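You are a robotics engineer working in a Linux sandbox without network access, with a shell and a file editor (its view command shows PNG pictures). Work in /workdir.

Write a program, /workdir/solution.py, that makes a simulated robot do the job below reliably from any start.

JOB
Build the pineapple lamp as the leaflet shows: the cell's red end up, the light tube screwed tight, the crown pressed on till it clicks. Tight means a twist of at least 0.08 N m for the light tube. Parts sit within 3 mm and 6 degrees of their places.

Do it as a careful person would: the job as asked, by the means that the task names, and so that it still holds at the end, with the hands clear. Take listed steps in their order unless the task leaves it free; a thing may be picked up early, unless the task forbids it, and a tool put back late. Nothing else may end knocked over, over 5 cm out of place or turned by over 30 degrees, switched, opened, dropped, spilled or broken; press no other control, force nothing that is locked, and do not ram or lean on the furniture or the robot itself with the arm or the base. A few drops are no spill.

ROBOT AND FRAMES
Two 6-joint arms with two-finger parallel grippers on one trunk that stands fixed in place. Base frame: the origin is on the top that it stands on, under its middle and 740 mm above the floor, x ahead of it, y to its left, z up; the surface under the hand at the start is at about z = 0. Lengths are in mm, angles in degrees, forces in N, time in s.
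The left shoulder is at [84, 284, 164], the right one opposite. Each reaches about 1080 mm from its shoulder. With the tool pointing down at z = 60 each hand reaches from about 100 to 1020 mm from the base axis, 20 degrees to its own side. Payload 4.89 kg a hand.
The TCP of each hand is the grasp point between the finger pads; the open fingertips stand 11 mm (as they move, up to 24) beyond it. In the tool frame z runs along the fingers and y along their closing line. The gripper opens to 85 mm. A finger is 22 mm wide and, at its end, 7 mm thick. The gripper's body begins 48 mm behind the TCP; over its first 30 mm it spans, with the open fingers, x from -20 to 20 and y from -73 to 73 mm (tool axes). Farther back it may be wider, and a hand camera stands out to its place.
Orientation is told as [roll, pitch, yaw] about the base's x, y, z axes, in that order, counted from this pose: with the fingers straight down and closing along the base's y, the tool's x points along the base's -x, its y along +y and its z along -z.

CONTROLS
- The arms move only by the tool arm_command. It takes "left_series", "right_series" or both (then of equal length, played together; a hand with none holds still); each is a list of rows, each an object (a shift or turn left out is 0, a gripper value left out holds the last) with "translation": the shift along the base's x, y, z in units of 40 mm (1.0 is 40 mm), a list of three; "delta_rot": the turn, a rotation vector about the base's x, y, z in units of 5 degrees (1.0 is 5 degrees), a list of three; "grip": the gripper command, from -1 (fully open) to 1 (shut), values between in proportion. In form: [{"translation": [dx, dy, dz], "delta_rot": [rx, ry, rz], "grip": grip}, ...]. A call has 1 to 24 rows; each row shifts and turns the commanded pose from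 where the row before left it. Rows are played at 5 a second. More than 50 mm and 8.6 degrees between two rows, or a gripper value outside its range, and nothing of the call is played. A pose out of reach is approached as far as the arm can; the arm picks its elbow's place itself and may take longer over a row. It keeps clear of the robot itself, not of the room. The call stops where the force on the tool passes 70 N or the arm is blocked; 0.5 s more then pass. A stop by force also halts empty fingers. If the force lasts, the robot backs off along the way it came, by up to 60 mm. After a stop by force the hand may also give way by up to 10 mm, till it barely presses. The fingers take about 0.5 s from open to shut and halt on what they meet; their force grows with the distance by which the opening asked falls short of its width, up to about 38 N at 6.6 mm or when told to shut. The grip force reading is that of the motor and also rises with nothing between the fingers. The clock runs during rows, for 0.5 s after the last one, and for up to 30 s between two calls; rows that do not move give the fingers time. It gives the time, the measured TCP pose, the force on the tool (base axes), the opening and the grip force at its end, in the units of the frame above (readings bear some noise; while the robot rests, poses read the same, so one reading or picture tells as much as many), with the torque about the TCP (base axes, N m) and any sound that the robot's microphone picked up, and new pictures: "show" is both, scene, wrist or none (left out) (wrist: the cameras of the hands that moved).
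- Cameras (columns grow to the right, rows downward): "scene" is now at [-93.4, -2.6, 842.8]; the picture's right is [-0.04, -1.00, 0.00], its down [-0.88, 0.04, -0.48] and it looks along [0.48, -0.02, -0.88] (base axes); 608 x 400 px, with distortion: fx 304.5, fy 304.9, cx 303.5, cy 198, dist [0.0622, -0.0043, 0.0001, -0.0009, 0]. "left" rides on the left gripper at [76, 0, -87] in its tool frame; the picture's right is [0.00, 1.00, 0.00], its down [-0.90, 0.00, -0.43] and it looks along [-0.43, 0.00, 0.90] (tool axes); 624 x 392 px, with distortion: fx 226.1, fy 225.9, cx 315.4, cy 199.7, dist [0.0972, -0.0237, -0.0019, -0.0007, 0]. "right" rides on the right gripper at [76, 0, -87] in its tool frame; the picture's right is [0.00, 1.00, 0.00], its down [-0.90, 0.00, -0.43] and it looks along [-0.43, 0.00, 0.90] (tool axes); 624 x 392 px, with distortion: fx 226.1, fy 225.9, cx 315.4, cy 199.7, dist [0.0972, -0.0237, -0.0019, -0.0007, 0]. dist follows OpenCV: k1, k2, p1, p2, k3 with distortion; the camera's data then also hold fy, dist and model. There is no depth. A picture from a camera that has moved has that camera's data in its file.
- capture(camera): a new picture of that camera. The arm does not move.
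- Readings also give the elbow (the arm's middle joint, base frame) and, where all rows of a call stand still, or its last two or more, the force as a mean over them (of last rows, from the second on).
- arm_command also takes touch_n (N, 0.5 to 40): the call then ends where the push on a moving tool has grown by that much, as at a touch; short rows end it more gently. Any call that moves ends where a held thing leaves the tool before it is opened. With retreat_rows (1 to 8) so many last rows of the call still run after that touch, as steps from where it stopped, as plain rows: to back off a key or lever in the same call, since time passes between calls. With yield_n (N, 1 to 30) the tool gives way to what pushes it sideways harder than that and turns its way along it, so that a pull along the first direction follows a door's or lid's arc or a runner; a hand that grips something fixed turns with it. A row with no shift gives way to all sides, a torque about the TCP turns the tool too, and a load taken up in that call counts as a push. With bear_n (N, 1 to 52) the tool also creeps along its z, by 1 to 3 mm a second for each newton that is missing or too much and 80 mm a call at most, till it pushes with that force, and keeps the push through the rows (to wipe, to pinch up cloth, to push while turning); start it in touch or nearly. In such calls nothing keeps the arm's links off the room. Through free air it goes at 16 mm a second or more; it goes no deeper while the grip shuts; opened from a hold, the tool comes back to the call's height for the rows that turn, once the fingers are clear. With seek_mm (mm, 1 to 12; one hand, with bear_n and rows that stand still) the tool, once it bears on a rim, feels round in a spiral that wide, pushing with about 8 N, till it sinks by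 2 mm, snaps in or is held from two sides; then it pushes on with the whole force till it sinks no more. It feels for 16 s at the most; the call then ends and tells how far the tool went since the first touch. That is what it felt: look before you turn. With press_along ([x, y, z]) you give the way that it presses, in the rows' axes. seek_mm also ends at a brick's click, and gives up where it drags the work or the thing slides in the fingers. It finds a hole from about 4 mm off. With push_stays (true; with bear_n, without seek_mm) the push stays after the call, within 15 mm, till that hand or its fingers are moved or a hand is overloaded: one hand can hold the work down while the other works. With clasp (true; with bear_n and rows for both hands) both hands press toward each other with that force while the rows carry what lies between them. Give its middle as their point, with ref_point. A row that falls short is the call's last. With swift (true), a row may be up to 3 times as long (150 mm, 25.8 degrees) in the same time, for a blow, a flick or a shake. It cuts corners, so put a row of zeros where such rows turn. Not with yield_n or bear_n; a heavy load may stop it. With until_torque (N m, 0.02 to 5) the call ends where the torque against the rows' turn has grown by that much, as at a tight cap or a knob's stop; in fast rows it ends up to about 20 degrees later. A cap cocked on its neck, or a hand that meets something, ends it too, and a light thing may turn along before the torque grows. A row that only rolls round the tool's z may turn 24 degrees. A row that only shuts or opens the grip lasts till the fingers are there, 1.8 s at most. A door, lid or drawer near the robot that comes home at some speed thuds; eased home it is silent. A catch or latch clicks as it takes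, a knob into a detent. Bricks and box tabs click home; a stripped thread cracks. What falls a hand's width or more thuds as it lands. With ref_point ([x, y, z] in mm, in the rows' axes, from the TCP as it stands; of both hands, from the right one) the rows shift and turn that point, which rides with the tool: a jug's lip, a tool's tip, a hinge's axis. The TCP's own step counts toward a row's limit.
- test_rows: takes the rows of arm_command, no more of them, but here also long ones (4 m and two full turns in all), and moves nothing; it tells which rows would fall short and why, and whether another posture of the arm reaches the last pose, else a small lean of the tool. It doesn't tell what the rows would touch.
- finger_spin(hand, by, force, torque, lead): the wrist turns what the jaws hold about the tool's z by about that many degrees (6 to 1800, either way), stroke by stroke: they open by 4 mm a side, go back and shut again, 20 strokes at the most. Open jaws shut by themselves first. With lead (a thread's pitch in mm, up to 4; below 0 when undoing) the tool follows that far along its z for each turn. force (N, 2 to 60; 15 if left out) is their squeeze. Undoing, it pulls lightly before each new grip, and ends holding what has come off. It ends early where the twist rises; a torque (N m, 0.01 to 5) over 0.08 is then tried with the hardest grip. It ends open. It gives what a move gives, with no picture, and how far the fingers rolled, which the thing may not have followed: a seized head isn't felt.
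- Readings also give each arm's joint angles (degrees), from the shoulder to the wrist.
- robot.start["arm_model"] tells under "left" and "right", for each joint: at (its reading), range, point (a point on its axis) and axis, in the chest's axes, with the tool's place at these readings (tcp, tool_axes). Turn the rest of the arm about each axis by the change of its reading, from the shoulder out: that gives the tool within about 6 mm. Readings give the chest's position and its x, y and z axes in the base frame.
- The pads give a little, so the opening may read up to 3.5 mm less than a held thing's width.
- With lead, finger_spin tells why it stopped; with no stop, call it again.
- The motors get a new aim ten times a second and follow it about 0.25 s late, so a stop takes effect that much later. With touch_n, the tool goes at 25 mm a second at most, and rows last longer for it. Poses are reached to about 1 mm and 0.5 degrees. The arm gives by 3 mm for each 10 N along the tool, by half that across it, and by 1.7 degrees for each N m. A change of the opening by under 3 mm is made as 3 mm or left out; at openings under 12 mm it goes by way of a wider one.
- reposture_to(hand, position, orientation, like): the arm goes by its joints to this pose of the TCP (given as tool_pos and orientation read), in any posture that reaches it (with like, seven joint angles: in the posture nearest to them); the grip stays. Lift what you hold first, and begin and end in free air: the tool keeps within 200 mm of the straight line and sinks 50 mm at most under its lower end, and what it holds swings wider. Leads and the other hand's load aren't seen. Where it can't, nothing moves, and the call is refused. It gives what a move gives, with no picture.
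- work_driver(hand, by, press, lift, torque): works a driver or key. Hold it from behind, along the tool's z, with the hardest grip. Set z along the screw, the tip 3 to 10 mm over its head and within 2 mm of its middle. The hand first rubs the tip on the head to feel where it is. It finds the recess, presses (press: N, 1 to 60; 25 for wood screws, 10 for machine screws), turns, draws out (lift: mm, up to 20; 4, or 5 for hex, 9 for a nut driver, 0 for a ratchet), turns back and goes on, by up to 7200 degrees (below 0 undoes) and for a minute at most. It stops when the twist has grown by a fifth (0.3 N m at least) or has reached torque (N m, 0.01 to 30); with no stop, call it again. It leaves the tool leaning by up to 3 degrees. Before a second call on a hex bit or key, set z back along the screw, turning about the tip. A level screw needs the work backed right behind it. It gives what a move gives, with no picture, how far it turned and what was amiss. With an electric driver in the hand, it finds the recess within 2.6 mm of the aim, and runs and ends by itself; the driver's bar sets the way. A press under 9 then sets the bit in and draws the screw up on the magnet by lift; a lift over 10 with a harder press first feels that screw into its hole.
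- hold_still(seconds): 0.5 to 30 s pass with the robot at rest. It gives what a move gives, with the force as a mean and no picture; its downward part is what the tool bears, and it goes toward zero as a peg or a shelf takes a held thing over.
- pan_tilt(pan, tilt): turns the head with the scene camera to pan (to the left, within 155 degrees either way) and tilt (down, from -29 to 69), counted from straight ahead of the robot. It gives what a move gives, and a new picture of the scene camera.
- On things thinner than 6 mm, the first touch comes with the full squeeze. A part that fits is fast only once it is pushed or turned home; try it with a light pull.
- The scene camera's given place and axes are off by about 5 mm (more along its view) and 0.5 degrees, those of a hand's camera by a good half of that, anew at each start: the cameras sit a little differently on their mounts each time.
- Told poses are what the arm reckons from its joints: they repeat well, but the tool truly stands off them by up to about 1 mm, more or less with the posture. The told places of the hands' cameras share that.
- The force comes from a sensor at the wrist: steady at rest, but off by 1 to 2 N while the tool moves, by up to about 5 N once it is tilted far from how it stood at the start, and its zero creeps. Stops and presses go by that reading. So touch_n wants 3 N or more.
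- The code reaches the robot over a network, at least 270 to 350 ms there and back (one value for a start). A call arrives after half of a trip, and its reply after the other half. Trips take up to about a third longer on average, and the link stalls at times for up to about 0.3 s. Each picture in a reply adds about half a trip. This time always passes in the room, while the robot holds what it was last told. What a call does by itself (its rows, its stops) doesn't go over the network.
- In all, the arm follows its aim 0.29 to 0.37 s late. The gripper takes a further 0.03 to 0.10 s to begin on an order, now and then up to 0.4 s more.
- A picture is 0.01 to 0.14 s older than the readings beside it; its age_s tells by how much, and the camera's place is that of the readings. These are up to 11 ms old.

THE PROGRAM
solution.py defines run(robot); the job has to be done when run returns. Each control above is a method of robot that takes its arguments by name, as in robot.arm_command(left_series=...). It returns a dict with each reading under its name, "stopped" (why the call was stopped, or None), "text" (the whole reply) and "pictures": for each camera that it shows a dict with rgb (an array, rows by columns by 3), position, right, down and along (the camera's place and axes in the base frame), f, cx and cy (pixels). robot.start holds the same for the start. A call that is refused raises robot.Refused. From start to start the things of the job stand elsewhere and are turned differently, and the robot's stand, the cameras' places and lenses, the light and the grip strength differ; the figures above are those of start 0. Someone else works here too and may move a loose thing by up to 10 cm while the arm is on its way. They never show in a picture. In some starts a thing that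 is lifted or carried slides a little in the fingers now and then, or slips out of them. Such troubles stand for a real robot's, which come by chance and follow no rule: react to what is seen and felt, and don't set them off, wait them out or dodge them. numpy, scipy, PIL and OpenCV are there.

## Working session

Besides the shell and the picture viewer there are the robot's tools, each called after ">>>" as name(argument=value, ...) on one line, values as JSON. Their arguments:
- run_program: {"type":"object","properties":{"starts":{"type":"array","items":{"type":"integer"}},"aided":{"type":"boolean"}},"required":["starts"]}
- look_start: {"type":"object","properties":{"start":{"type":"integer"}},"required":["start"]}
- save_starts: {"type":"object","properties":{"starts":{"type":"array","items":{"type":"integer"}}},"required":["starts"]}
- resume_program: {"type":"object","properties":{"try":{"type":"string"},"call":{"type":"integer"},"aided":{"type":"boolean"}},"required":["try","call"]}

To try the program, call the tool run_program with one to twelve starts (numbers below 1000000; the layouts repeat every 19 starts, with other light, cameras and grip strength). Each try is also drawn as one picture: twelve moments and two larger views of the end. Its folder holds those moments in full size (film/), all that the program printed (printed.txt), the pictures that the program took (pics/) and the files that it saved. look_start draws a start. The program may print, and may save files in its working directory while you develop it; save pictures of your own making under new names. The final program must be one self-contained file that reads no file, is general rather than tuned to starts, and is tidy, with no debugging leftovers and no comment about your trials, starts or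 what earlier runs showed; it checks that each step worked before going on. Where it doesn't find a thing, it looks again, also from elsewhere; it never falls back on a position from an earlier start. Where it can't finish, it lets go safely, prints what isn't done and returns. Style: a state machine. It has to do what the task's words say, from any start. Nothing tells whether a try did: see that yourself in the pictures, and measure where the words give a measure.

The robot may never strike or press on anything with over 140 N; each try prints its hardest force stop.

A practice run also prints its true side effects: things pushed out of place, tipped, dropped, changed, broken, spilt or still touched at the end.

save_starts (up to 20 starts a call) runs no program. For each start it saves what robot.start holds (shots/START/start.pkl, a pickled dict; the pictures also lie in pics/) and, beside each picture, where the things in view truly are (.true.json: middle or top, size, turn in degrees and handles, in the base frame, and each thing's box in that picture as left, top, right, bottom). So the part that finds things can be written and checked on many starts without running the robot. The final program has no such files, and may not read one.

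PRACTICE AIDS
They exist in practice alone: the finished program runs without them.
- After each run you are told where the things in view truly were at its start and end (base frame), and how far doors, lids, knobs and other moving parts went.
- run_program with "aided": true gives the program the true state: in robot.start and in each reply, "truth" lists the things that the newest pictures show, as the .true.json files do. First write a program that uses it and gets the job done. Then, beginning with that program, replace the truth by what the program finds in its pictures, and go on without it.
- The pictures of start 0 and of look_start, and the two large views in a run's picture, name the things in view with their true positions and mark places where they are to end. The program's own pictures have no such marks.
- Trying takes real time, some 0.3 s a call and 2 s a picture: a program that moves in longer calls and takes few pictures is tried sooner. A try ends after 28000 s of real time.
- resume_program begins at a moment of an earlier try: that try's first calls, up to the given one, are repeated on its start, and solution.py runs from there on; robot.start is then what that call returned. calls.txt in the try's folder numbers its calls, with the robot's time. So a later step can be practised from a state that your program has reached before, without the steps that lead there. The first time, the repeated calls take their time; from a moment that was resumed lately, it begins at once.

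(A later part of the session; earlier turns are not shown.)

```bash
cd /workdir && export OMP_NUM_THREADS=1 && wc -l dev/src/*.py && cat dev/src/a_head.py dev/src/b_parts.py dev/src/c_body.py
```

```text
  143 dev/src/a_head.py
  103 dev/src/b_parts.py
  221 dev/src/c_body.py
  115 dev/src/d_arm.py
  241 dev/src/e_sight.py
  193 dev/src/f_table.py
  185 dev/src/g_plan.py
  382 dev/src/h_job.py
 1583 total
"""Builds the pineapple lamp: cell, light tube, three rings, leaf collar and crown.

One arm (the builder) fits every part; the other only fetches what the builder cannot reach.
The head camera maps the table, and the hand cameras locate parts by fitting their outlines.
Lengths are in mm, angles in degrees, forces in N and torques in N m.

A *stance* is a tool pose [x, y, z, yaw, lean]; the fingers' closing line is always level.
A part's *pose* is a 4 x 4 matrix with its origin in the middle of the part's bottom face.
"""
from collections import Counter
from contextlib import suppress
from dataclasses import dataclass
from enum import Enum, auto
from itertools import product

import cv2
import numpy as np
from scipy.ndimage import gaussian_filter1d
from scipy.spatial.distance import cdist
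from scipy.spatial.transform import Rotation


class Setback(Exception):
    """A step did not work; the job recovers and tries again."""


class NoWay(Setback):
    """A planned stance cannot be reached; nothing has moved."""


# ------------------------------------------------------------------------------- geometry

UP = np.array([0.0, 0.0, 1.0])
NO_BALLS = np.zeros((0, 4))
TOOL_DOWN = np.diag([-1.0, 1.0, -1.0])


def dot(a, b):
    return (a * b).sum(-1)


def norm(a):
    return np.sqrt(dot(a, a))


def wrap(angle, period=360.0):
    return (angle + period / 2) % period - period / 2


def heading(vector):
    return np.degrees(np.arctan2(vector[1], vector[0]))


def level(yaw):
    """The level unit vector, or vectors, with the given heading."""
    angle = np.radians(yaw)
    return np.stack([np.cos(angle), np.sin(angle), np.zeros_like(angle)], -1)


def frame(origin=(0, 0, 0), turn=(0, 0, 0)):
    """A pose from its origin and a rotation vector."""
    pose = np.eye(4)
    pose[:3, :3] = Rotation.from_rotvec(np.radians(turn)).as_matrix()
    pose[:3, 3] = origin
    return pose


def nudged(pose, pivot, shift, turn):
    """A pose turned about a point and then shifted."""
    return frame(pivot + shift, turn) @ frame(-pivot) @ pose


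def apply(pose, points):
    return np.asarray(points, float) @ pose[:3, :3].T + pose[:3, 3]


def carried(pose, balls):
    """Balls (rows of x, y, z, radius) moved by a pose."""
    return np.c_[apply(pose, balls[:, :3]), balls[:, 3]]


def distance_to(balls, points):
    """How far each point lies from the nearest of the balls."""
    return (cdist(points, balls[:, :3]) - balls[:, 3]).min(1)


def in_sight(eye, points, balls):
    """For each point, whether the straight line to it from the eye misses all the balls."""
    offsets, lengths = balls[:, :3] - eye, norm(points - eye)[:, None]
    along = (points - eye) / lengths @ offsets.T
    return ~((dot(offsets, offsets) - along ** 2 < balls[:, 3] ** 2) & (along > 0) & (along < lengths)).any(1)


def chain(start, end, radius, count):
    """A row of balls that stands for a rod."""
    return np.c_[np.linspace(start, end, count), np.full(count, radius)]


def circle(radius, height, count=48):
    return radius * level(np.arange(count) * 360 / count) + height * UP


def wreath(radius, height, size, count):
    """A circle of balls that stands for a ring."""
    return np.c_[circle(radius, height, count), np.full(count, size)]


def tool_axes(stances):
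    stances = np.atleast_2d(stances)
    return Rotation.from_euler("yz", stances[:, [4, 3]], degrees=True).as_matrix() @ TOOL_DOWN


def tool_pose(stance):
    pose = frame(stance[:3])
    pose[:3, :3] = tool_axes(stance)[0]
    return pose


def stances_at(point, offset, yaws, lean):
    """The stances, one for each yaw, that bring a point of the tool frame to a world point."""
    stances = np.zeros((len(yaws), 5))
    stances[:, 3], stances[:, 4] = yaws, lean
    stances[:, :3] = point - tool_axes(stances) @ np.asarray(offset, float)
    return stances


def raised(stance, height):
    return stance + np.array([0, 0, height, 0, 0])


def tilt_of(pose):
    return np.degrees(np.arccos(np.clip(pose[2, 2], -1, 1)))


def on_its_side(pose):
    return abs(tilt_of(pose) - 90) < 45


def upright_lean(held):
    """The lean that stands a part upright, from its pose in the tool frame."""
    return np.degrees(np.arctan2(held[0, 2], -held[2, 2]))


# ---------------------------------------------------------------------------------- parts

@dataclass(eq=False)
class Piece:
    """A convex piece of a part in one colour."""
    colour: str
    points: np.ndarray


def turned(colour, *profile):
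    """A piece of revolution from (radius, height) pairs."""
    return Piece(colour, np.vstack([circle(radius, height) for radius, height in profile]))


def leaves(count, phase, root, tip, radii):
    """A whorl of spindle leaves from a (radius, height) root to such a tip, with evenly spaced radii."""
    out, up = np.subtract(tip, root)
    spindle = turned("green", *zip(radii, np.linspace(0, np.hypot(out, up), len(radii)))).points[::6]
    leaf = apply(frame([root[0], 0, root[1]], [0, heading([up, out]), 0]), spindle)
    return [Piece("green", apply(frame(turn=UP * (phase + 360 * k / count)), leaf)) for k in range(count)]


@dataclass(eq=False)
class Part:
    name: str
    pieces: list
    balls: np.ndarray       # its bulk, for clearances and lines of sight
    width: float = 0        # between the pads
    hold: float = 0         # height on its axis at which the pads take it
    reach: float = 0        # how far the fingertips pass that point
    leans: tuple = (0, 0)   # least and most lean of the tool with which it can be fitted
    mouth: float = 0        # height of its bottom as it meets the lamp
    seat: float = 0         # height of its bottom in the finished lamp
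    bore: float = 0         # radius of the hole through its first piece
    whorl: float = 0        # angle after which its outer leaves repeat
    tilts: tuple = (0,)     # at which it can rest on the table

    def __post_init__(self):
        self.points = np.vstack([piece.points for piece in self.pieces])
        self.height = self.points[:, 2].max()
        self.radius = norm(self.points[:, :2]).max()
        self.gape = 2 * self.radius + 14    # opening with which the fingers pass it

    def middle(self, pose):
        return apply(pose, UP * self.height / 2)

    def floor(self, pose):
        return apply(pose, self.points)[:, 2].min()

    def resting(self, tilt):
        """Its pose on the table at a tilt, with its middle over the origin."""
        pose = frame(turn=[tilt, 0, 0])
        return frame(-np.r_[self.middle(pose)[:2], self.floor(pose)]) @ pose

    def spins(self, pose):
        """The pose turned about the part's own axis, as far as that changes its look."""
        return [pose @ frame(turn=UP * self.whorl * k / 5) for k in range(10 if self.whorl else 1)]


FOOT = Part("lamp foot",
            [turned("wood", (45, 0), (46, 20), (42, 24))],
            np.vstack([wreath(34, 13, 14, 12), [0, 0, 17, 20]]))
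CELL = Part("cell",
            [turned("blue", (9, 0), (9, 40)), turned("red", (8.7, 40), (8.7, 48))],
            chain([0, 0, 8], [0, 0, 43], 11, 4),
            width=18, hold=42, reach=12, mouth=33, seat=8, tilts=(0, 90, 180))
TUBE = Part("light tube",
            [turned("brass", (14.7, 0), (14.7, 12)), turned("white", (15, 12), (15, 68.5), (11.5, 72)),
             turned("brass", (3.5, 72), (3.5, 93.5))],
            np.vstack([chain([0, 0, 12], [0, 0, 60], 18, 4), chain([0, 0, 80], [0, 0, 90], 6, 2)]),
            width=30, hold=55, reach=14, mouth=58, seat=24, tilts=(90, 0))
ORANGE = Part("orange ring",
              [turned("orange", (19.4, 0), (24.3, 5), (27.5, 12), (28, 19), (26, 24))],
              wreath(15, 13, 15, 7),
              width=53.5, hold=19, reach=11, leans=(35, 45), mouth=118, seat=24, bore=16.2, tilts=(0, 180, 90))
YELLOW = Part("yellow ring",
              [turned("yellow", (26.3, 0), (28.8, 5), (29, 12), (28.8, 19), (26.3, 24))],
              wreath(16, 12, 15, 7),
              width=56, hold=13, reach=8, leans=(0, 35), mouth=118, seat=48, bore=16.2, tilts=(0, 90))
GREEN = Part("green ring",
             [turned("lime", (25.7, 0), (27.7, 5), (27, 12), (24.2, 19), (19.3, 24))],
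             wreath(15, 11, 15, 7),
             width=54, hold=8, reach=6, mouth=118, seat=72, bore=16.2, tilts=(0, 180, 90))
COLLAR = Part("leaf collar",
              [turned("green", (19.5, 0), (19.5, 10)), *leaves(8, 0, (15, 6), (27.5, 17.6), (2, 3.8, 3.3, 0.9))],
              np.vstack([wreath(22, 12, 11, 8), [0, 0, 0, 13]]),
              width=57, hold=17, reach=11, mouth=118, seat=96, bore=5, whorl=45, tilts=(0, 180))
CROWN = Part("leaf crown",
             [turned("green", (11.7, 0), (11.7, 22), (10, 28)),
              *leaves(6, 0, (5.3, 24), (18.8, 51.3), (2.5, 3.6, 2.9, 0.4)),
              *leaves(3, 30, (2, 28), (7, 59.5), (1.5, 3.2, 3, 1))],
             np.vstack([chain([0, 0, 9], [0, 0, 24], 14, 2), wreath(12, 46, 10, 6), [0, 0, 52, 10]]),
             width=24, hold=17, reach=8, leans=(45, 55), mouth=118, seat=107, whorl=60, tilts=(84, 0))
ORDER = (CELL, TUBE, ORANGE, YELLOW, GREEN, COLLAR, CROWN)
PARTS = (FOOT, *ORDER)

# The leaflet's origin is the middle of its bottom edge; it leans back along its x.
LEAFLET = Part("leaflet",
               [Piece("white", np.array([[135 * up, y, 265 * up] for up in np.linspace(0, 1, 7)
                                         for y in np.linspace(-210, 210, 9)]))],
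               NO_BALLS)


# ------------------------------------------------------------------------ the robot's body

SHOULDER = np.array([60.0, -420.0, 164.0])      # of the right arm; the left is its mirror image
UPPER_ARM, FOREARM, WRIST_OFFSET, WRIST_LINK, HAND = 425.0, 392.0, 134.0, 100.0, 242.0
JOINT_LOW = np.array([-165, -90, 12, -62, 18, -170])
JOINT_HIGH = np.array([165, 108, 161, 268, 162, 170])
FULL_OPENING = 85.0
BODY_MARGIN, MAST_MARGIN = 20.0, -6.0           # where the controller begins to refuse a pose
MAST = np.vstack([chain([-8, 0, 100], [-160, 0, 800], 22, 30), chain([45, 0, 90], [-100, 0, 90], 27, 8),
                  [-10, 0, 20, 53]])


def fingertip(opening):
    """How far the fingertips stand beyond the TCP."""
    return np.sqrt(57.15 ** 2 - (opening / 2 - 5.3) ** 2) - 32.7


def finger_balls(opening):
    gap, tip = opening / 2, fingertip(opening)
    quarter = np.array([[7.5, gap + 3.5, tip - 3.5, 4], [4, gap + 7, tip - 12, 7.5],
                        [4, gap + 7, tip - 22, 7.5], [4, gap + 7, tip - 32, 7.5],
                        [10, gap + 9, tip - 46, 9], [8, gap + 23, tip - 49, 10],
                        [7, 42 + opening / 4, -52, 12], [8, 55 + opening / 12, -70 - opening / 8, 13]])
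    return np.vstack([quarter * [x, y, 1, 1] for x in (-1, 1) for y in (-1, 1)])


def hand_balls(opening):
    """The gripper, its camera and the last wrist link, in the tool frame."""
    return np.vstack([finger_balls(opening), chain([0, -28, -70], [0, 28, -70], 22, 3),
                      [82, 0, -99, 24], [52, 0, -116, 12], chain([0, 0, -120], [0, 0, -260], 42, 5)])


def mirror(side):
    return np.array([1.0, -1.0 if side == "left" else 1.0, 1.0])


def parked(side):
    """The stance, swung outward and back, in which an arm is out of the way and of the view."""
    sign = mirror(side)[1]
    return np.array([-190, -770 * sign, 380, -140 * sign, 0])


def overlook(side, lean):
    """A stance high over the table, from which the hand camera can stand in for the head's."""
    sign = mirror(side)[1]
    return np.array([230, -150 * sign, 400, 15 * sign, lean])


def posture(side, stances):
    """Joint angles at each stance, and the balls of the arm's inner and outer links there."""
    stances = np.atleast_2d(stances)
    axes, flip = tool_axes(stances), mirror(side)
    tool_x, tool_z = axes[:, :, 0] * flip, axes[:, :, 2] * flip
    wrist = stances[:, :3] * flip - HAND * tool_z - SHOULDER
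    swing = np.radians(heading(wrist.T)) - np.arcsin(np.minimum(1, WRIST_OFFSET / norm(wrist[:, :2])))
    out = level(np.degrees(swing))
    inward = np.cross(UP, out)
    link = np.cross(tool_z, inward)
    link /= np.maximum(norm(link), 1e-6)[:, None]
    knee = wrist - WRIST_LINK * link
    far, high = dot(knee, out), knee[:, 2]
    bend = np.arccos(np.clip((far ** 2 + high ** 2 - UPPER_ARM ** 2 - FOREARM ** 2)
                             / (2 * UPPER_ARM * FOREARM), -1, 1))
    lift = np.arctan2(far, high) - np.arctan2(FOREARM * np.sin(bend), UPPER_ARM + FOREARM * np.cos(bend))
    joints = np.degrees(np.stack([
        swing, lift, bend, lift + bend + np.arctan2(link[:, 2], dot(link, out)),
        np.arccos(np.clip(dot(tool_z, inward), -1, 1)),
        np.arctan2(dot(np.cross(tool_x, link), tool_z), -dot(link, tool_x))], 1))
    upper = UPPER_ARM * (np.sin(lift)[:, None] * out + np.cos(lift)[:, None] * UP)

    def rods(*spans):
        return np.concatenate([
            np.dstack([(np.linspace(start, end, count, axis=1) + SHOULDER) * flip,
                       np.full((len(stances), count), radius)])
            for start, end, radius, count in spans], 1)

    inner = rods((0 * out - 110 * UP, 0 * out + 20 * UP, 66, 4), (40 * inward, 158 * inward, 62, 4),
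                 (138 * inward + 0.12 * upper, 138 * inward + 0.9 * upper, 54, 8))
    outer = rods((upper + 20 * inward, upper + 140 * inward, 66, 3),
                 (upper + 7 * inward, knee - 127 * inward, 42, 9),
                 (knee - 147 * inward, knee, 43, 5), (knee + 35 * link, wrist + 10 * link, 44, 3))
    return joints, inner, outer


def arm_balls(side, stance, opening):
    _, inner, outer = posture(side, stance)
    return np.vstack([inner[0], outer[0], carried(tool_pose(stance), hand_balls(opening))])


def unwound(side, stances):
    """The stances with the whole turns added to their yaws that match the last joint's angle."""
    stances = np.array(stances, float, ndmin=2)
    joints = posture(side, stances)[0]
    natural = (joints[:, 0] - joints[:, 5]) * mirror(side)[1]
    stances[:, 3] = natural + wrap(stances[:, 3] - natural)
    return stances


# ---------------------------------------------------------------------------- room to move

STANCE_SCALE = np.array([1, 1, 1, 1.5, 4])      # about how far the hand sweeps for each unit
TRAVEL_HEIGHT = 56.0                            # over every loose part
TRAVEL_ROOM = 14.0
BACK_ROW, BACK_ROW_HEIGHT = 100.0, 85.0         # other things stand from so far behind the leaflet's edge


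def span(a, b):
    return norm((a - b) * STANCE_SCALE)


def between(a, b, spacing=10.0):
    return np.linspace(a, b, int(span(a, b) / spacing) + 2)


def swing(side, start, goal):
    """Waypoints between two stances on an arc round the shoulder."""
    flip = mirror(side)
    ends = [stance[:3] * flip - SHOULDER for stance in (start, goal)]
    count = int(abs(heading(ends[1]) - heading(ends[0])) / 50) + 3
    way = np.linspace(start, goal, count)
    radii = np.maximum(np.linspace(*(norm(end[:2]) for end in ends), count), 340)
    way[:, :2] = ((SHOULDER + radii[:, None] * level(np.linspace(*map(heading, ends), count))) * flip)[:, :2]
    return list(way[1:-1])


class Space:
    """The room that one arm has, with a given opening and load, while the other is parked."""

    def __init__(self, side, opening, things, leaflet, load=NO_BALLS):
        other = "left" if side == "right" else "right"
        self.side = side
        self.tool = np.vstack([hand_balls(opening), load])
        self.obstacles = np.vstack([things, MAST + [0, 0, 0, MAST_MARGIN],
                                    arm_balls(other, parked(other), FULL_OPENING) + [0, 0, 0, BODY_MARGIN]])
        self.to_leaflet = np.linalg.inv(leaflet)
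        self.back_row, self.wall = leaflet[0, 3] + BACK_ROW, leaflet[0, 3] + 200

    def measure(self, stances):
        """For each stance, the room around the arm and the height of its lowest point."""
        stances = np.atleast_2d(stances)
        joints, inner, outer = posture(self.side, stances)
        tool = stances[:, None, :3] + self.tool[:, :3] @ tool_axes(stances).transpose(0, 2, 1)
        centres = np.concatenate([outer[..., :3], tool], 1)
        radii = np.r_[outer[0, :, 3], self.tool[:, 3]]
        x, y, z = np.moveaxis(apply(self.to_leaflet, centres), -1, 0)
        gaps = np.min([np.max([0.454 * z - 0.891 * x, np.abs(y) - 210, z - 265], 0) - 8,
                       np.maximum(self.back_row - centres[..., 0], centres[..., 2] - BACK_ROW_HEIGHT),
                       self.wall - centres[..., 0],
                       np.where(radii > 20, centres[..., 2], np.inf),
                       [distance_to(self.obstacles, points) for points in centres]], 0)
        past_forearm = np.s_[:, 12:]
        own = [distance_to(links, points) for links, points in zip(inner, centres[past_forearm])]
        gaps[past_forearm] = np.minimum(gaps[past_forearm], np.array(own) - BODY_MARGIN)
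        off_base_axis = norm(outer[:, -1, :2] - inner[:, 0, :2]) > 1.5 * WRIST_OFFSET
        in_range = off_base_axis & ((joints > JOINT_LOW) & (joints < JOINT_HIGH)).all(1)
        return np.where(in_range, (gaps - radii).min(1), -np.inf), (centres[..., 2] - radii).min(1)

    def room(self, stances, lifts=(0,)):
        """The least room of each stance and of those that lie by the lifts above it."""
        stances = np.atleast_2d(stances)
        least = np.full(len(stances), np.inf)
        for lift in lifts:
            left = least > 0
            if left.any():
                least[left] = np.minimum(least[left], self.measure(raised(stances[left], lift))[0])
        return least

    def route(self, start, goal):
        """Waypoints from one stance to another, or None. The way may be tight near a tight end."""
        rooms, heights = self.measure([start, goal])
        floor = min(TRAVEL_HEIGHT, heights.min() - 1)

        def free(*stops):
            for a, b in zip(stops, stops[1:]):
                way = between(a, b)
                room, height = self.measure(way)
                wanted = np.minimum(rooms[0] + 0.1 * span(way, start), rooms[1] + 0.1 * span(way, goal))
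                if (room < np.minimum(TRAVEL_ROOM, wanted - 2)).any() or (height < floor).any():
                    return False
            return True

        if free(start, goal):
            return [goal]
        for extra, detour in product((0, 40, 90, 160), ([], swing(self.side, start, goal))):
            top = max(start[2], goal[2]) + extra
            way = [*(raised(stop, top - stop[2]) for stop in (start, *detour, goal)), goal]
            if free(start, *way):
                return straightened([start, *way], free)
        way = grow_trees(start, goal, free)
        return way and straightened(way, free)


def grow_trees(start, goal, free):
    """Joins two stances by growing a random tree from each."""
    dice = np.random.default_rng(0)
    low = np.minimum(np.minimum(start, goal), [60, -200, 120, start[3] - 90, -30])
    high = np.maximum(np.maximum(start, goal), [480, 200, 400, start[3] + 90, 30])
    trees = [[[start]], [[goal]]]
    for turn in range(500):
        tree, other = trees[turn % 2], trees[1 - turn % 2]
        target = dice.uniform(low, high)
        branch = min(tree, key=lambda way: span(way[-1], target))
        node = branch[-1] + (target - branch[-1]) * min(1, dice.uniform(40, 250) / span(branch[-1], target))
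        if free(branch[-1], node):
            tree.append(branch + [node])
            meeting = min(other, key=lambda way: span(way[-1], node))
            if free(node, meeting[-1]):
                way = tree[-1] + meeting[::-1]
                return way[::-1] if turn % 2 else way
    return None


def straightened(way, free):
    """The waypoints after the first, without those that a straight move can skip."""
    kept, at = [], 0
    while at < len(way) - 1:
        at = next(k for k in range(len(way) - 1, at, -1) if k == at + 1 or free(way[at], way[k]))
        kept.append(way[at])
    return kept
```

```bash
cd /workdir && cat dev/src/d_arm.py dev/src/e_sight.py
```

```text
# --------------------------------------------------------------------------- moving an arm

MOST_ROWS = 24
GIVE = 0.3      # how far the arm gives for each newton


class Arm:
    """Turns stances into rows and keeps track of the commanded pose."""

    def __init__(self, robot, side):
        self.robot, self.side = robot, side
        self.reply = robot.start
        self.aim = self.pose
        self.mount = np.eye(4)      # correction of the hand camera's told pose
        self.calibrated = False
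        self.clicked = False        # whether a snap was heard since the fingers last moved

    def reading(self, name):
        return np.array(self.reply[f"{self.side}_{name}"], float)

    @property
    def pose(self):
        pose = frame(self.reading("tool_pos"))
        turn = Rotation.from_euler("xyz", self.reading("orientation"), degrees=True)
        pose[:3, :3] = turn.as_matrix() @ TOOL_DOWN
        return pose

    @property
    def stance(self):
        """The commanded pose as a stance."""
        yaw = heading(self.aim[:3, 1]) - 90
        lean = np.degrees(np.arctan2(self.aim[2, 0], -self.aim[2, 2]))
        return unwound(self.side, [*self.aim[:3, 3], yaw, lean])[0]

    @property
    def opening(self):
        return float(self.reading("opening"))

    @property
    def push(self):
        return self.reading("contact_force")[2]

    @property
    def twist(self):
        return self.reading("ft_torque")[2]

    def rows_along(self, way, step, turn, rest):
        """Pairs of a row and the commanded pose after it, straight from stance to stance."""
        rows, start, before = [], self.stance, self.aim
        for stance in way:
            change = stance - start
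            count = int(max(norm(change[:3]) / step, norm(change[3:]) / turn)) + 1
            for pose in map(tool_pose, np.linspace(start, stance, count + 1)[1:]):
                spin = Rotation.from_matrix(pose[:3, :3] @ before[:3, :3].T).as_rotvec(degrees=True)
                shift = pose[:3, 3] - before[:3, 3]
                rows.append(({"translation": (shift / 40).tolist(), "delta_rot": (spin / 5).tolist()}, pose))
                before = pose
            rows += [({}, before)] * rest
            start = stance
        return rows

    def play(self, rows, **options):
        """Plays rows; tells whether a touch or torque asked for in the options ended them."""
        for first in range(0, len(rows), MOST_ROWS):
            series, poses = zip(*rows[first:first + MOST_ROWS])
            start, end = self.aim[:3, 3], poses[-1][:3, 3]
            self.reply = self.robot.arm_command(**{f"{self.side}_series": list(series)}, **options)
            self.clicked |= any(word in str(self.reply.get("heard")) for word in ("snap", "click"))
            why = self.reply["stopped"] or ("out of reach" in self.reply["text"] and "out of reach")
            if not why:
                self.aim = poses[-1]
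                continue
            self.aim = self.pose
            if "on the row's line" in why and norm(end - start) > 0:
                way = (end - start) / norm(end - start)
                self.aim = min(poses, key=lambda pose: norm(pose[:3, 3] - self.pose[:3, 3])).copy()
                self.aim[:3, 3] = start + way * dot(self.pose[:3, 3] - start, way)
            if "asked" not in why:
                raise Setback(f"the {self.side} arm stopped: {why}")
            return True
        return False

    def move(self, *way, step=46.0, turn=8.2, rest=1, **options):
        return self.play(self.rows_along(way, step, turn, rest), **options)

    def can_move(self, *way):
        """Asks the controller whether it would get along a way."""
        stretch = max(1, len(self.rows_along(way, 20, 8, 0)) / (MOST_ROWS - len(way)))
        rows = [row for row, _ in self.rows_along(way, 20 * stretch, 8 * stretch, 0)]
        return "fall short" not in self.robot.test_rows(**{f"{self.side}_series": rows})["text"]

    def feel(self, stance, step=3.0):
        """Moves gently toward a stance; tells whether something was touched on the way."""
        return self.move(stance, step=step, touch_n=5)

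    def bearing(self, force):
        """The stance at which the hand would press down with a given force."""
        return raised(self.stance, (self.push - force) * GIVE)

    def grip(self, opening):
        self.clicked = False
        if abs(opening - self.opening) > 1:
            self.play([({"grip": 1 - 2 * min(opening, FULL_OPENING) / FULL_OPENING}, self.aim)])

    def rest(self, rows=3):
        self.play([({}, self.aim)] * rows)

    def trim(self):
        """In free air, keeps the commanded pose on record within the arm's play of the measured one."""
        pose, self.aim = self.pose, self.aim.copy()
        self.aim[:3, 3] = pose[:3, 3] + np.clip(self.aim[:3, 3] - pose[:3, 3], -0.7, 0.7)
        off = Rotation.from_matrix(self.aim[:3, :3] @ pose[:3, :3].T).as_rotvec(degrees=True)
        self.aim[:3, :3] = frame(turn=np.clip(off, -0.15, 0.15))[:3, :3] @ pose[:3, :3]


# ---------------------------------------------------------------------------------- seeing

COLOURS = {     # least and most of hue, saturation and brightness, with the table as grey 1
    "blue": ((208, 0.28, 0.3), (255, 1, 9)),
    "red": ((-25, 0.22, 0.4), (14, 1, 9)),
    "brass": ((22, 0.30, 0.3), (54, 1, 9)),
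    "wood": ((22, 0.16, 0.5), (56, 0.58, 9)),
    "orange": ((14, 0.40, 0.4), (39, 1, 9)),
    "yellow": ((40, 0.38, 0.4), (60, 1, 9)),
    "lime": ((61, 0.30, 0.3), (92, 1, 9)),
    "green": ((96, 0.18, 0.15), (155, 1, 9)),
    "white": ((-60, 0.0, 1.35), (300, 0.22, 9)),
}
COLOUR_BITS = {name: 1 << k for k, name in enumerate(COLOURS)}
GRID_STEP = 4
GRID = np.moveaxis(np.mgrid[-160:760:GRID_STEP, -640:640:GRID_STEP, 0:1], 0, -1)[:, :, 0].astype(float)


def telling_colours(part):
    """The bits of the colours by which a part is known; brass looks like too much else."""
    return sum({COLOUR_BITS[piece.colour] for piece in part.pieces if piece.colour != "brass"})


def sampled(image, pixels):
    """An image's values at a two-dimensional array of pixels; zero outside it."""
    return cv2.remap(image.astype(np.float32, copy=False), pixels.astype(np.float32), None, cv2.INTER_LINEAR)


def fill(canvas, polygon, value):
    cv2.fillConvexPoly(canvas, np.round(16 * polygon).astype(np.int32), value, shift=4)


def hull_of(pixels):
    """Indices of the convex hull, clockwise as the picture shows it."""
    return cv2.convexHull(pixels.astype(np.float32), returnPoints=False).ravel()


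def depth_in(polygon, pixels):
    """How far pixels lie inside a convex polygon; below zero outside it."""
    sides = np.roll(polygon, -1, 0) - polygon
    inward = sides[:, ::-1] * [-1, 1] / np.maximum(norm(sides), 1e-9)[:, None]
    return (pixels @ inward.T - dot(polygon, inward)).min(1)


class View:
    """A picture with its camera's geometry. Colours are relative to the table's."""

    def __init__(self, picture, robot_balls, mount=np.eye(4)):
        told = frame(picture["position"])
        told[:3, :3] = np.transpose([picture[axis] for axis in ("right", "down", "along")])
        self.pose = told @ mount
        self.focal = np.array([picture["f"], picture.get("fy", picture["f"])])
        self.centre = np.array([picture["cx"], picture["cy"]])
        self.distortion = np.array(picture.get("dist", np.zeros(5)), float)
        self.size = np.array(picture["rgb"].shape[1::-1])
        self.robot = robot_balls[norm(robot_balls[:, :3] - self.eye) > robot_balls[:, 3] + 25]
        cloth = GRID[15:165:4, 50:270:4].reshape(-1, 3)
        column, row = self.project(cloth[self.sees(cloth)]).astype(int).T
        rgb = picture["rgb"].astype(np.float32) + 1
        samples = rgb[row, column] if len(row) > 20 else rgb.reshape(-1, 3)
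        tint = np.median(samples / samples.mean(1, keepdims=True), 0)
        self.rgb = rgb / (tint * np.median(samples))
        self.light = self.rgb ** 2.2
        hsv = cv2.cvtColor(cv2.GaussianBlur(self.rgb, (3, 3), 0.5), cv2.COLOR_RGB2HSV)
        hsv[..., 0] = (hsv[..., 0] + 60) % 360 - 60
        self.colours = sum((cv2.inRange(hsv, *limits) > 0) * COLOUR_BITS[name] for name, limits in COLOURS.items())
        self.strengths = {name: (self.colours & bit > 0).astype(np.float32) for name, bit in COLOUR_BITS.items()}
        # Between the fingers white turns dark and blue turns pale, so their edges go by contrast.
        self.strengths["white"] = np.clip(2.5 * np.log(self.rgb.min(2)), -3, 1.6)
        self.strengths["blue"] = np.clip(4 * np.log(self.rgb[..., 2] / self.rgb[..., 0]), -0.6, 1.2)

    @property
    def eye(self):
        return self.pose[:3, 3]

    def project(self, points, mount=np.eye(4)):
        camera = self.pose @ mount
        local = (points - camera[:3, 3]) @ camera[:3, :3]
        x, y = (local[:, :2] / np.maximum(local[:, 2:], 10)).T
        k1, k2, p1, p2, k3 = self.distortion
        rr = np.minimum(x * x + y * y, 4)
        gain = 1 + rr * (k1 + rr * (k2 + rr * k3)) + 2 * (p1 * y + p2 * x)
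        return np.stack([x * gain + p2 * rr, y * gain + p1 * rr], 1) * self.focal + self.centre

    def sees(self, points, blockers=NO_BALLS):
        """Which points lie in the picture with neither the robot nor the blockers before them."""
        pixels = self.project(points)
        inside = ((pixels > 2) & (pixels < self.size - 3)).all(1) & ((points - self.eye) @ self.pose[:3, 2] > 10)
        return inside & in_sight(self.eye, points, np.vstack([self.robot, blockers]))

    def shapes(self, part, pose):
        """Colour, outline points and their pixels for each piece of a part, the farthest first."""
        eye, shapes = apply(np.linalg.inv(pose), self.eye), []
        for piece in sorted(part.pieces, key=lambda piece: -abs(piece.points[:, 2].mean() - eye[2])):
            pixels = self.project(apply(pose, piece.points))
            near = np.flatnonzero((np.abs(pixels - self.size / 2) < self.size / 2 + 80).all(1))
            if len(near) > 5:
                hull = near[hull_of(pixels[near])]
                shapes.append((piece.colour, piece.points[hull], pixels[hull]))
        return shapes

    def rims(self, part, pose):
        """Points and pixels of the two ends of a part's bore."""
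        ends = [circle(part.bore, z) for z in (0, part.pieces[0].points[:, 2].max())] if part.bore else []
        pairs = [(points, self.project(apply(pose, points))) for points in ends]
        return [(points[hull_of(pixels)], pixels[hull_of(pixels)]) for points, pixels in pairs]

    def cover(self, poses):
        """The pixels that belong to the parts at the given poses, or nearly."""
        canvas = np.zeros(self.size[::-1], np.uint8)
        for part, pose in poses.items():
            for _, _, polygon in self.shapes(part, pose):
                fill(canvas, polygon, 1)
        return cv2.dilate(canvas, np.ones((5, 5))) > 0

    def uncovered(self, points, cover):
        free = self.sees(points)
        column, row = np.round(self.project(points[free])).astype(int).T
        free[free] = ~cover[row, column]
        return free

    def patches(self, part, cover):
        """The points of the table that lie behind the clearest patches of a part's colours."""
        pixels = self.project(GRID.reshape(-1, 3)).reshape(*GRID.shape[:2], 2)
        seen, size = sampled((self.colours & telling_colours(part) > 0) & ~cover, pixels), part.radius / GRID_STEP
        clear = cv2.GaussianBlur(seen, None, size) - cv2.GaussianBlur(seen, None, 2 * size)
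        peaks = (clear == cv2.dilate(clear, np.ones((9, 9)))) & (clear > 0.03)
        points = GRID[peaks][np.argsort(-clear[peaks])]
        return points[self.sees(points)][:5]

    def overlap(self, part, pose, cover):
        """From 0 to 1, how well the colours of the uncovered pixels match the part at a pose."""
        shapes = self.shapes(part, pose)
        if not shapes:
            return 0.0
        corners = np.vstack([polygon for _, _, polygon in shapes])
        margin = 2 + 0.15 * np.ptp(corners, axis=0).max()
        low, high = np.clip([corners.min(0) - margin, corners.max(0) + margin], 0, self.size).astype(int)
        if (high <= low).any():
            return 0.0
        window = np.s_[low[1]:high[1], low[0]:high[0]]
        seen, free = self.colours[window], ~cover[window]
        drawn = np.zeros(seen.shape, np.int32)
        for colour, _, polygon in shapes:
            fill(drawn, polygon - low, COLOUR_BITS[colour])
        if part.bore:
            area, hole = cv2.intersectConvexConvex(*(rim.astype(np.float32) for _, rim in self.rims(part, pose)))
            if area > 16:   # blur narrows the hole by a pixel or so
                fill(drawn, (hole + (hole.mean(0) - hole) * 2.5 / np.sqrt(area))[:, 0] - low, 0)
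        either = (drawn > 0) | (seen & telling_colours(part) > 0)
        whole = cv2.contourArea(corners[hull_of(corners)].astype(np.float32))
        return (drawn & seen > 0)[free].sum() / max(either[free].sum(), 0.3 * whole, 8)

    def outline(self, part, pose):
        """Colour, points and outward directions in the picture for each stretch of a part's outline."""
        shapes, rims = self.shapes(part, pose), self.rims(part, pose)
        for k, (colour, corners, polygon) in enumerate([*shapes, *((part.pieces[0].colour, *rim) for rim in rims)]):
            sides = np.roll(polygon, -1, 0) - polygon
            run = np.r_[0, np.cumsum(norm(sides))]
            at = np.interp(np.arange(0.5, run[-1] - 0.5, 2), run, np.arange(len(run)))
            side = at.astype(int)
            points = corners[side] + (np.roll(corners, -1, 0) - corners)[side] * (at - side)[:, None]
            outward = sides[side, ::-1] * [1, -1] / norm(sides[side])[:, None]
            pixels, shown = self.project(apply(pose, points)), np.ones(len(points), bool)
            if k < len(shapes):
                for j, (other_colour, _, other) in enumerate(shapes):
                    if j > k or j < k and other_colour == colour:
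                        shown &= depth_in(other, pixels + 2 * outward) < 0
            else:
                outward, shown = -outward, depth_in(rims[len(shapes) - k + 1][1], pixels - 2 * outward) > 2
            yield colour, points[shown], outward[shown]

    def edges(self, part, pose, cover, reach):
        """Seeks the part's outline within a reach in pixels. Each row that it gives holds a point
        of the part, the pixel at which that is seen and the outward direction there."""
        rows = [np.zeros((0, 7))]
        for colour, points, outward in self.outline(part, pose):
            free = self.uncovered(apply(pose, points), cover)
            if free.any():
                points, outward = points[free], outward[free]
                pixels, found = self.edge_along(colour, self.project(apply(pose, points)), outward, reach)
                rows.append(np.c_[points, pixels, outward][found])
        return np.vstack(rows)

    def support(self, part, pose, cover, weights=(1, 1)):
        """From 0 to 1, how much of the part's uncovered outline lies on edges of the picture.
        The weights are for edges that face sideways and for those that face up or down."""
        stretches = [np.c_[points, outward ** 2 @ weights] for _, points, outward in self.outline(part, pose)]
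        points, worth = np.hsplit(np.vstack([np.zeros((0, 4)), *stretches]), [3])
        edges = self.edges(part, pose, cover, 3)
        hits = np.exp(-0.4 * self.misfit(edges, pose) ** 2) @ edges[:, 5:] ** 2 @ weights
        return hits / max(worth[self.uncovered(apply(pose, points), cover)].sum(), 0.6 * worth.sum(), 8)

    def likeness(self, part, pose, cover):
        return np.sqrt(self.overlap(part, pose, cover) * self.support(part, pose, cover))

    def edge_along(self, colour, pixels, outward, reach):
        """Where a colour ends along short lines, and on which of them it does."""
        def profiles(image, steps):
            return sampled(image, pixels[:, None] + steps[:, None] * outward[:, None])

        steps = np.arange(-reach - 4, reach + 4.1, 0.5)
        drop = -7.5 * gaussian_filter1d(profiles(self.strengths[colour], steps), 3, order=1, mode="nearest")
        best = np.argmax(drop * np.clip(1 - 0.5 * (steps / reach) ** 2, 0, 1), 1)
        pixels = pixels + steps[best, None] * outward
        near = np.arange(-2.25, 2.3, 0.5)
        for _ in range(2):
            mixed = profiles(self.light, near)
            mixed = mixed[..., 2:] if colour == "white" else mixed - mixed.mean(2, keepdims=True)
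            mixed = mixed - mixed[:, -1:]
            share = dot(mixed, mixed[:, :1]) / (dot(mixed[:, :1], mixed[:, :1]) + 1e-6)
            pixels = pixels + (np.clip(share, 0, 1) - 0.5).sum(1, keepdims=True) / 2 * outward
        return pixels, drop[np.arange(len(best)), best] > 0.5

    def misfit(self, edges, pose, mount=np.eye(4)):
        """By how many pixels the edges lie outside the outline of their part at a pose."""
        return dot(edges[:, 3:5] - self.project(apply(pose, edges[:, :3]), mount), edges[:, 5:])

    def fit(self, part, posed, freedom, cover, reaches=(8, 4, 3, 3)):
        """The pose that lays a part's outline on its edges in the picture. The function posed makes
        a pose of some numbers; freedom tells how far from zero each of these is likely to be."""
        numbers = np.zeros(len(freedom))
        for reach in reaches:
            edges = self.edges(part, posed(numbers), cover, reach)
            if len(edges) >= 10:
                numbers = settled(lambda trial: self.misfit(edges, posed(trial)), numbers, freedom)
        return posed(numbers)


def settled(misfit, numbers, freedom):
    """One step of robust least squares, with a pull of each number toward zero."""
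    errors = misfit(numbers)
    slopes = np.transpose([(misfit(numbers + nudge) - errors) / 0.01 for nudge in 0.01 * np.eye(len(numbers))])
    pull, step = np.diag(4.0 / np.square(freedom)), np.zeros(len(numbers))
    for tolerance in (8, 4, 2, 1, 0.7, 0.5, 0.5):
        left = errors + slopes @ step
        weighted = slopes.T / (1 + (left / max(tolerance, 1.5 * np.median(np.abs(left)))) ** 2)
        step = -np.linalg.solve(weighted @ slopes + pull, weighted @ errors + pull @ numbers)
    return numbers + step
```

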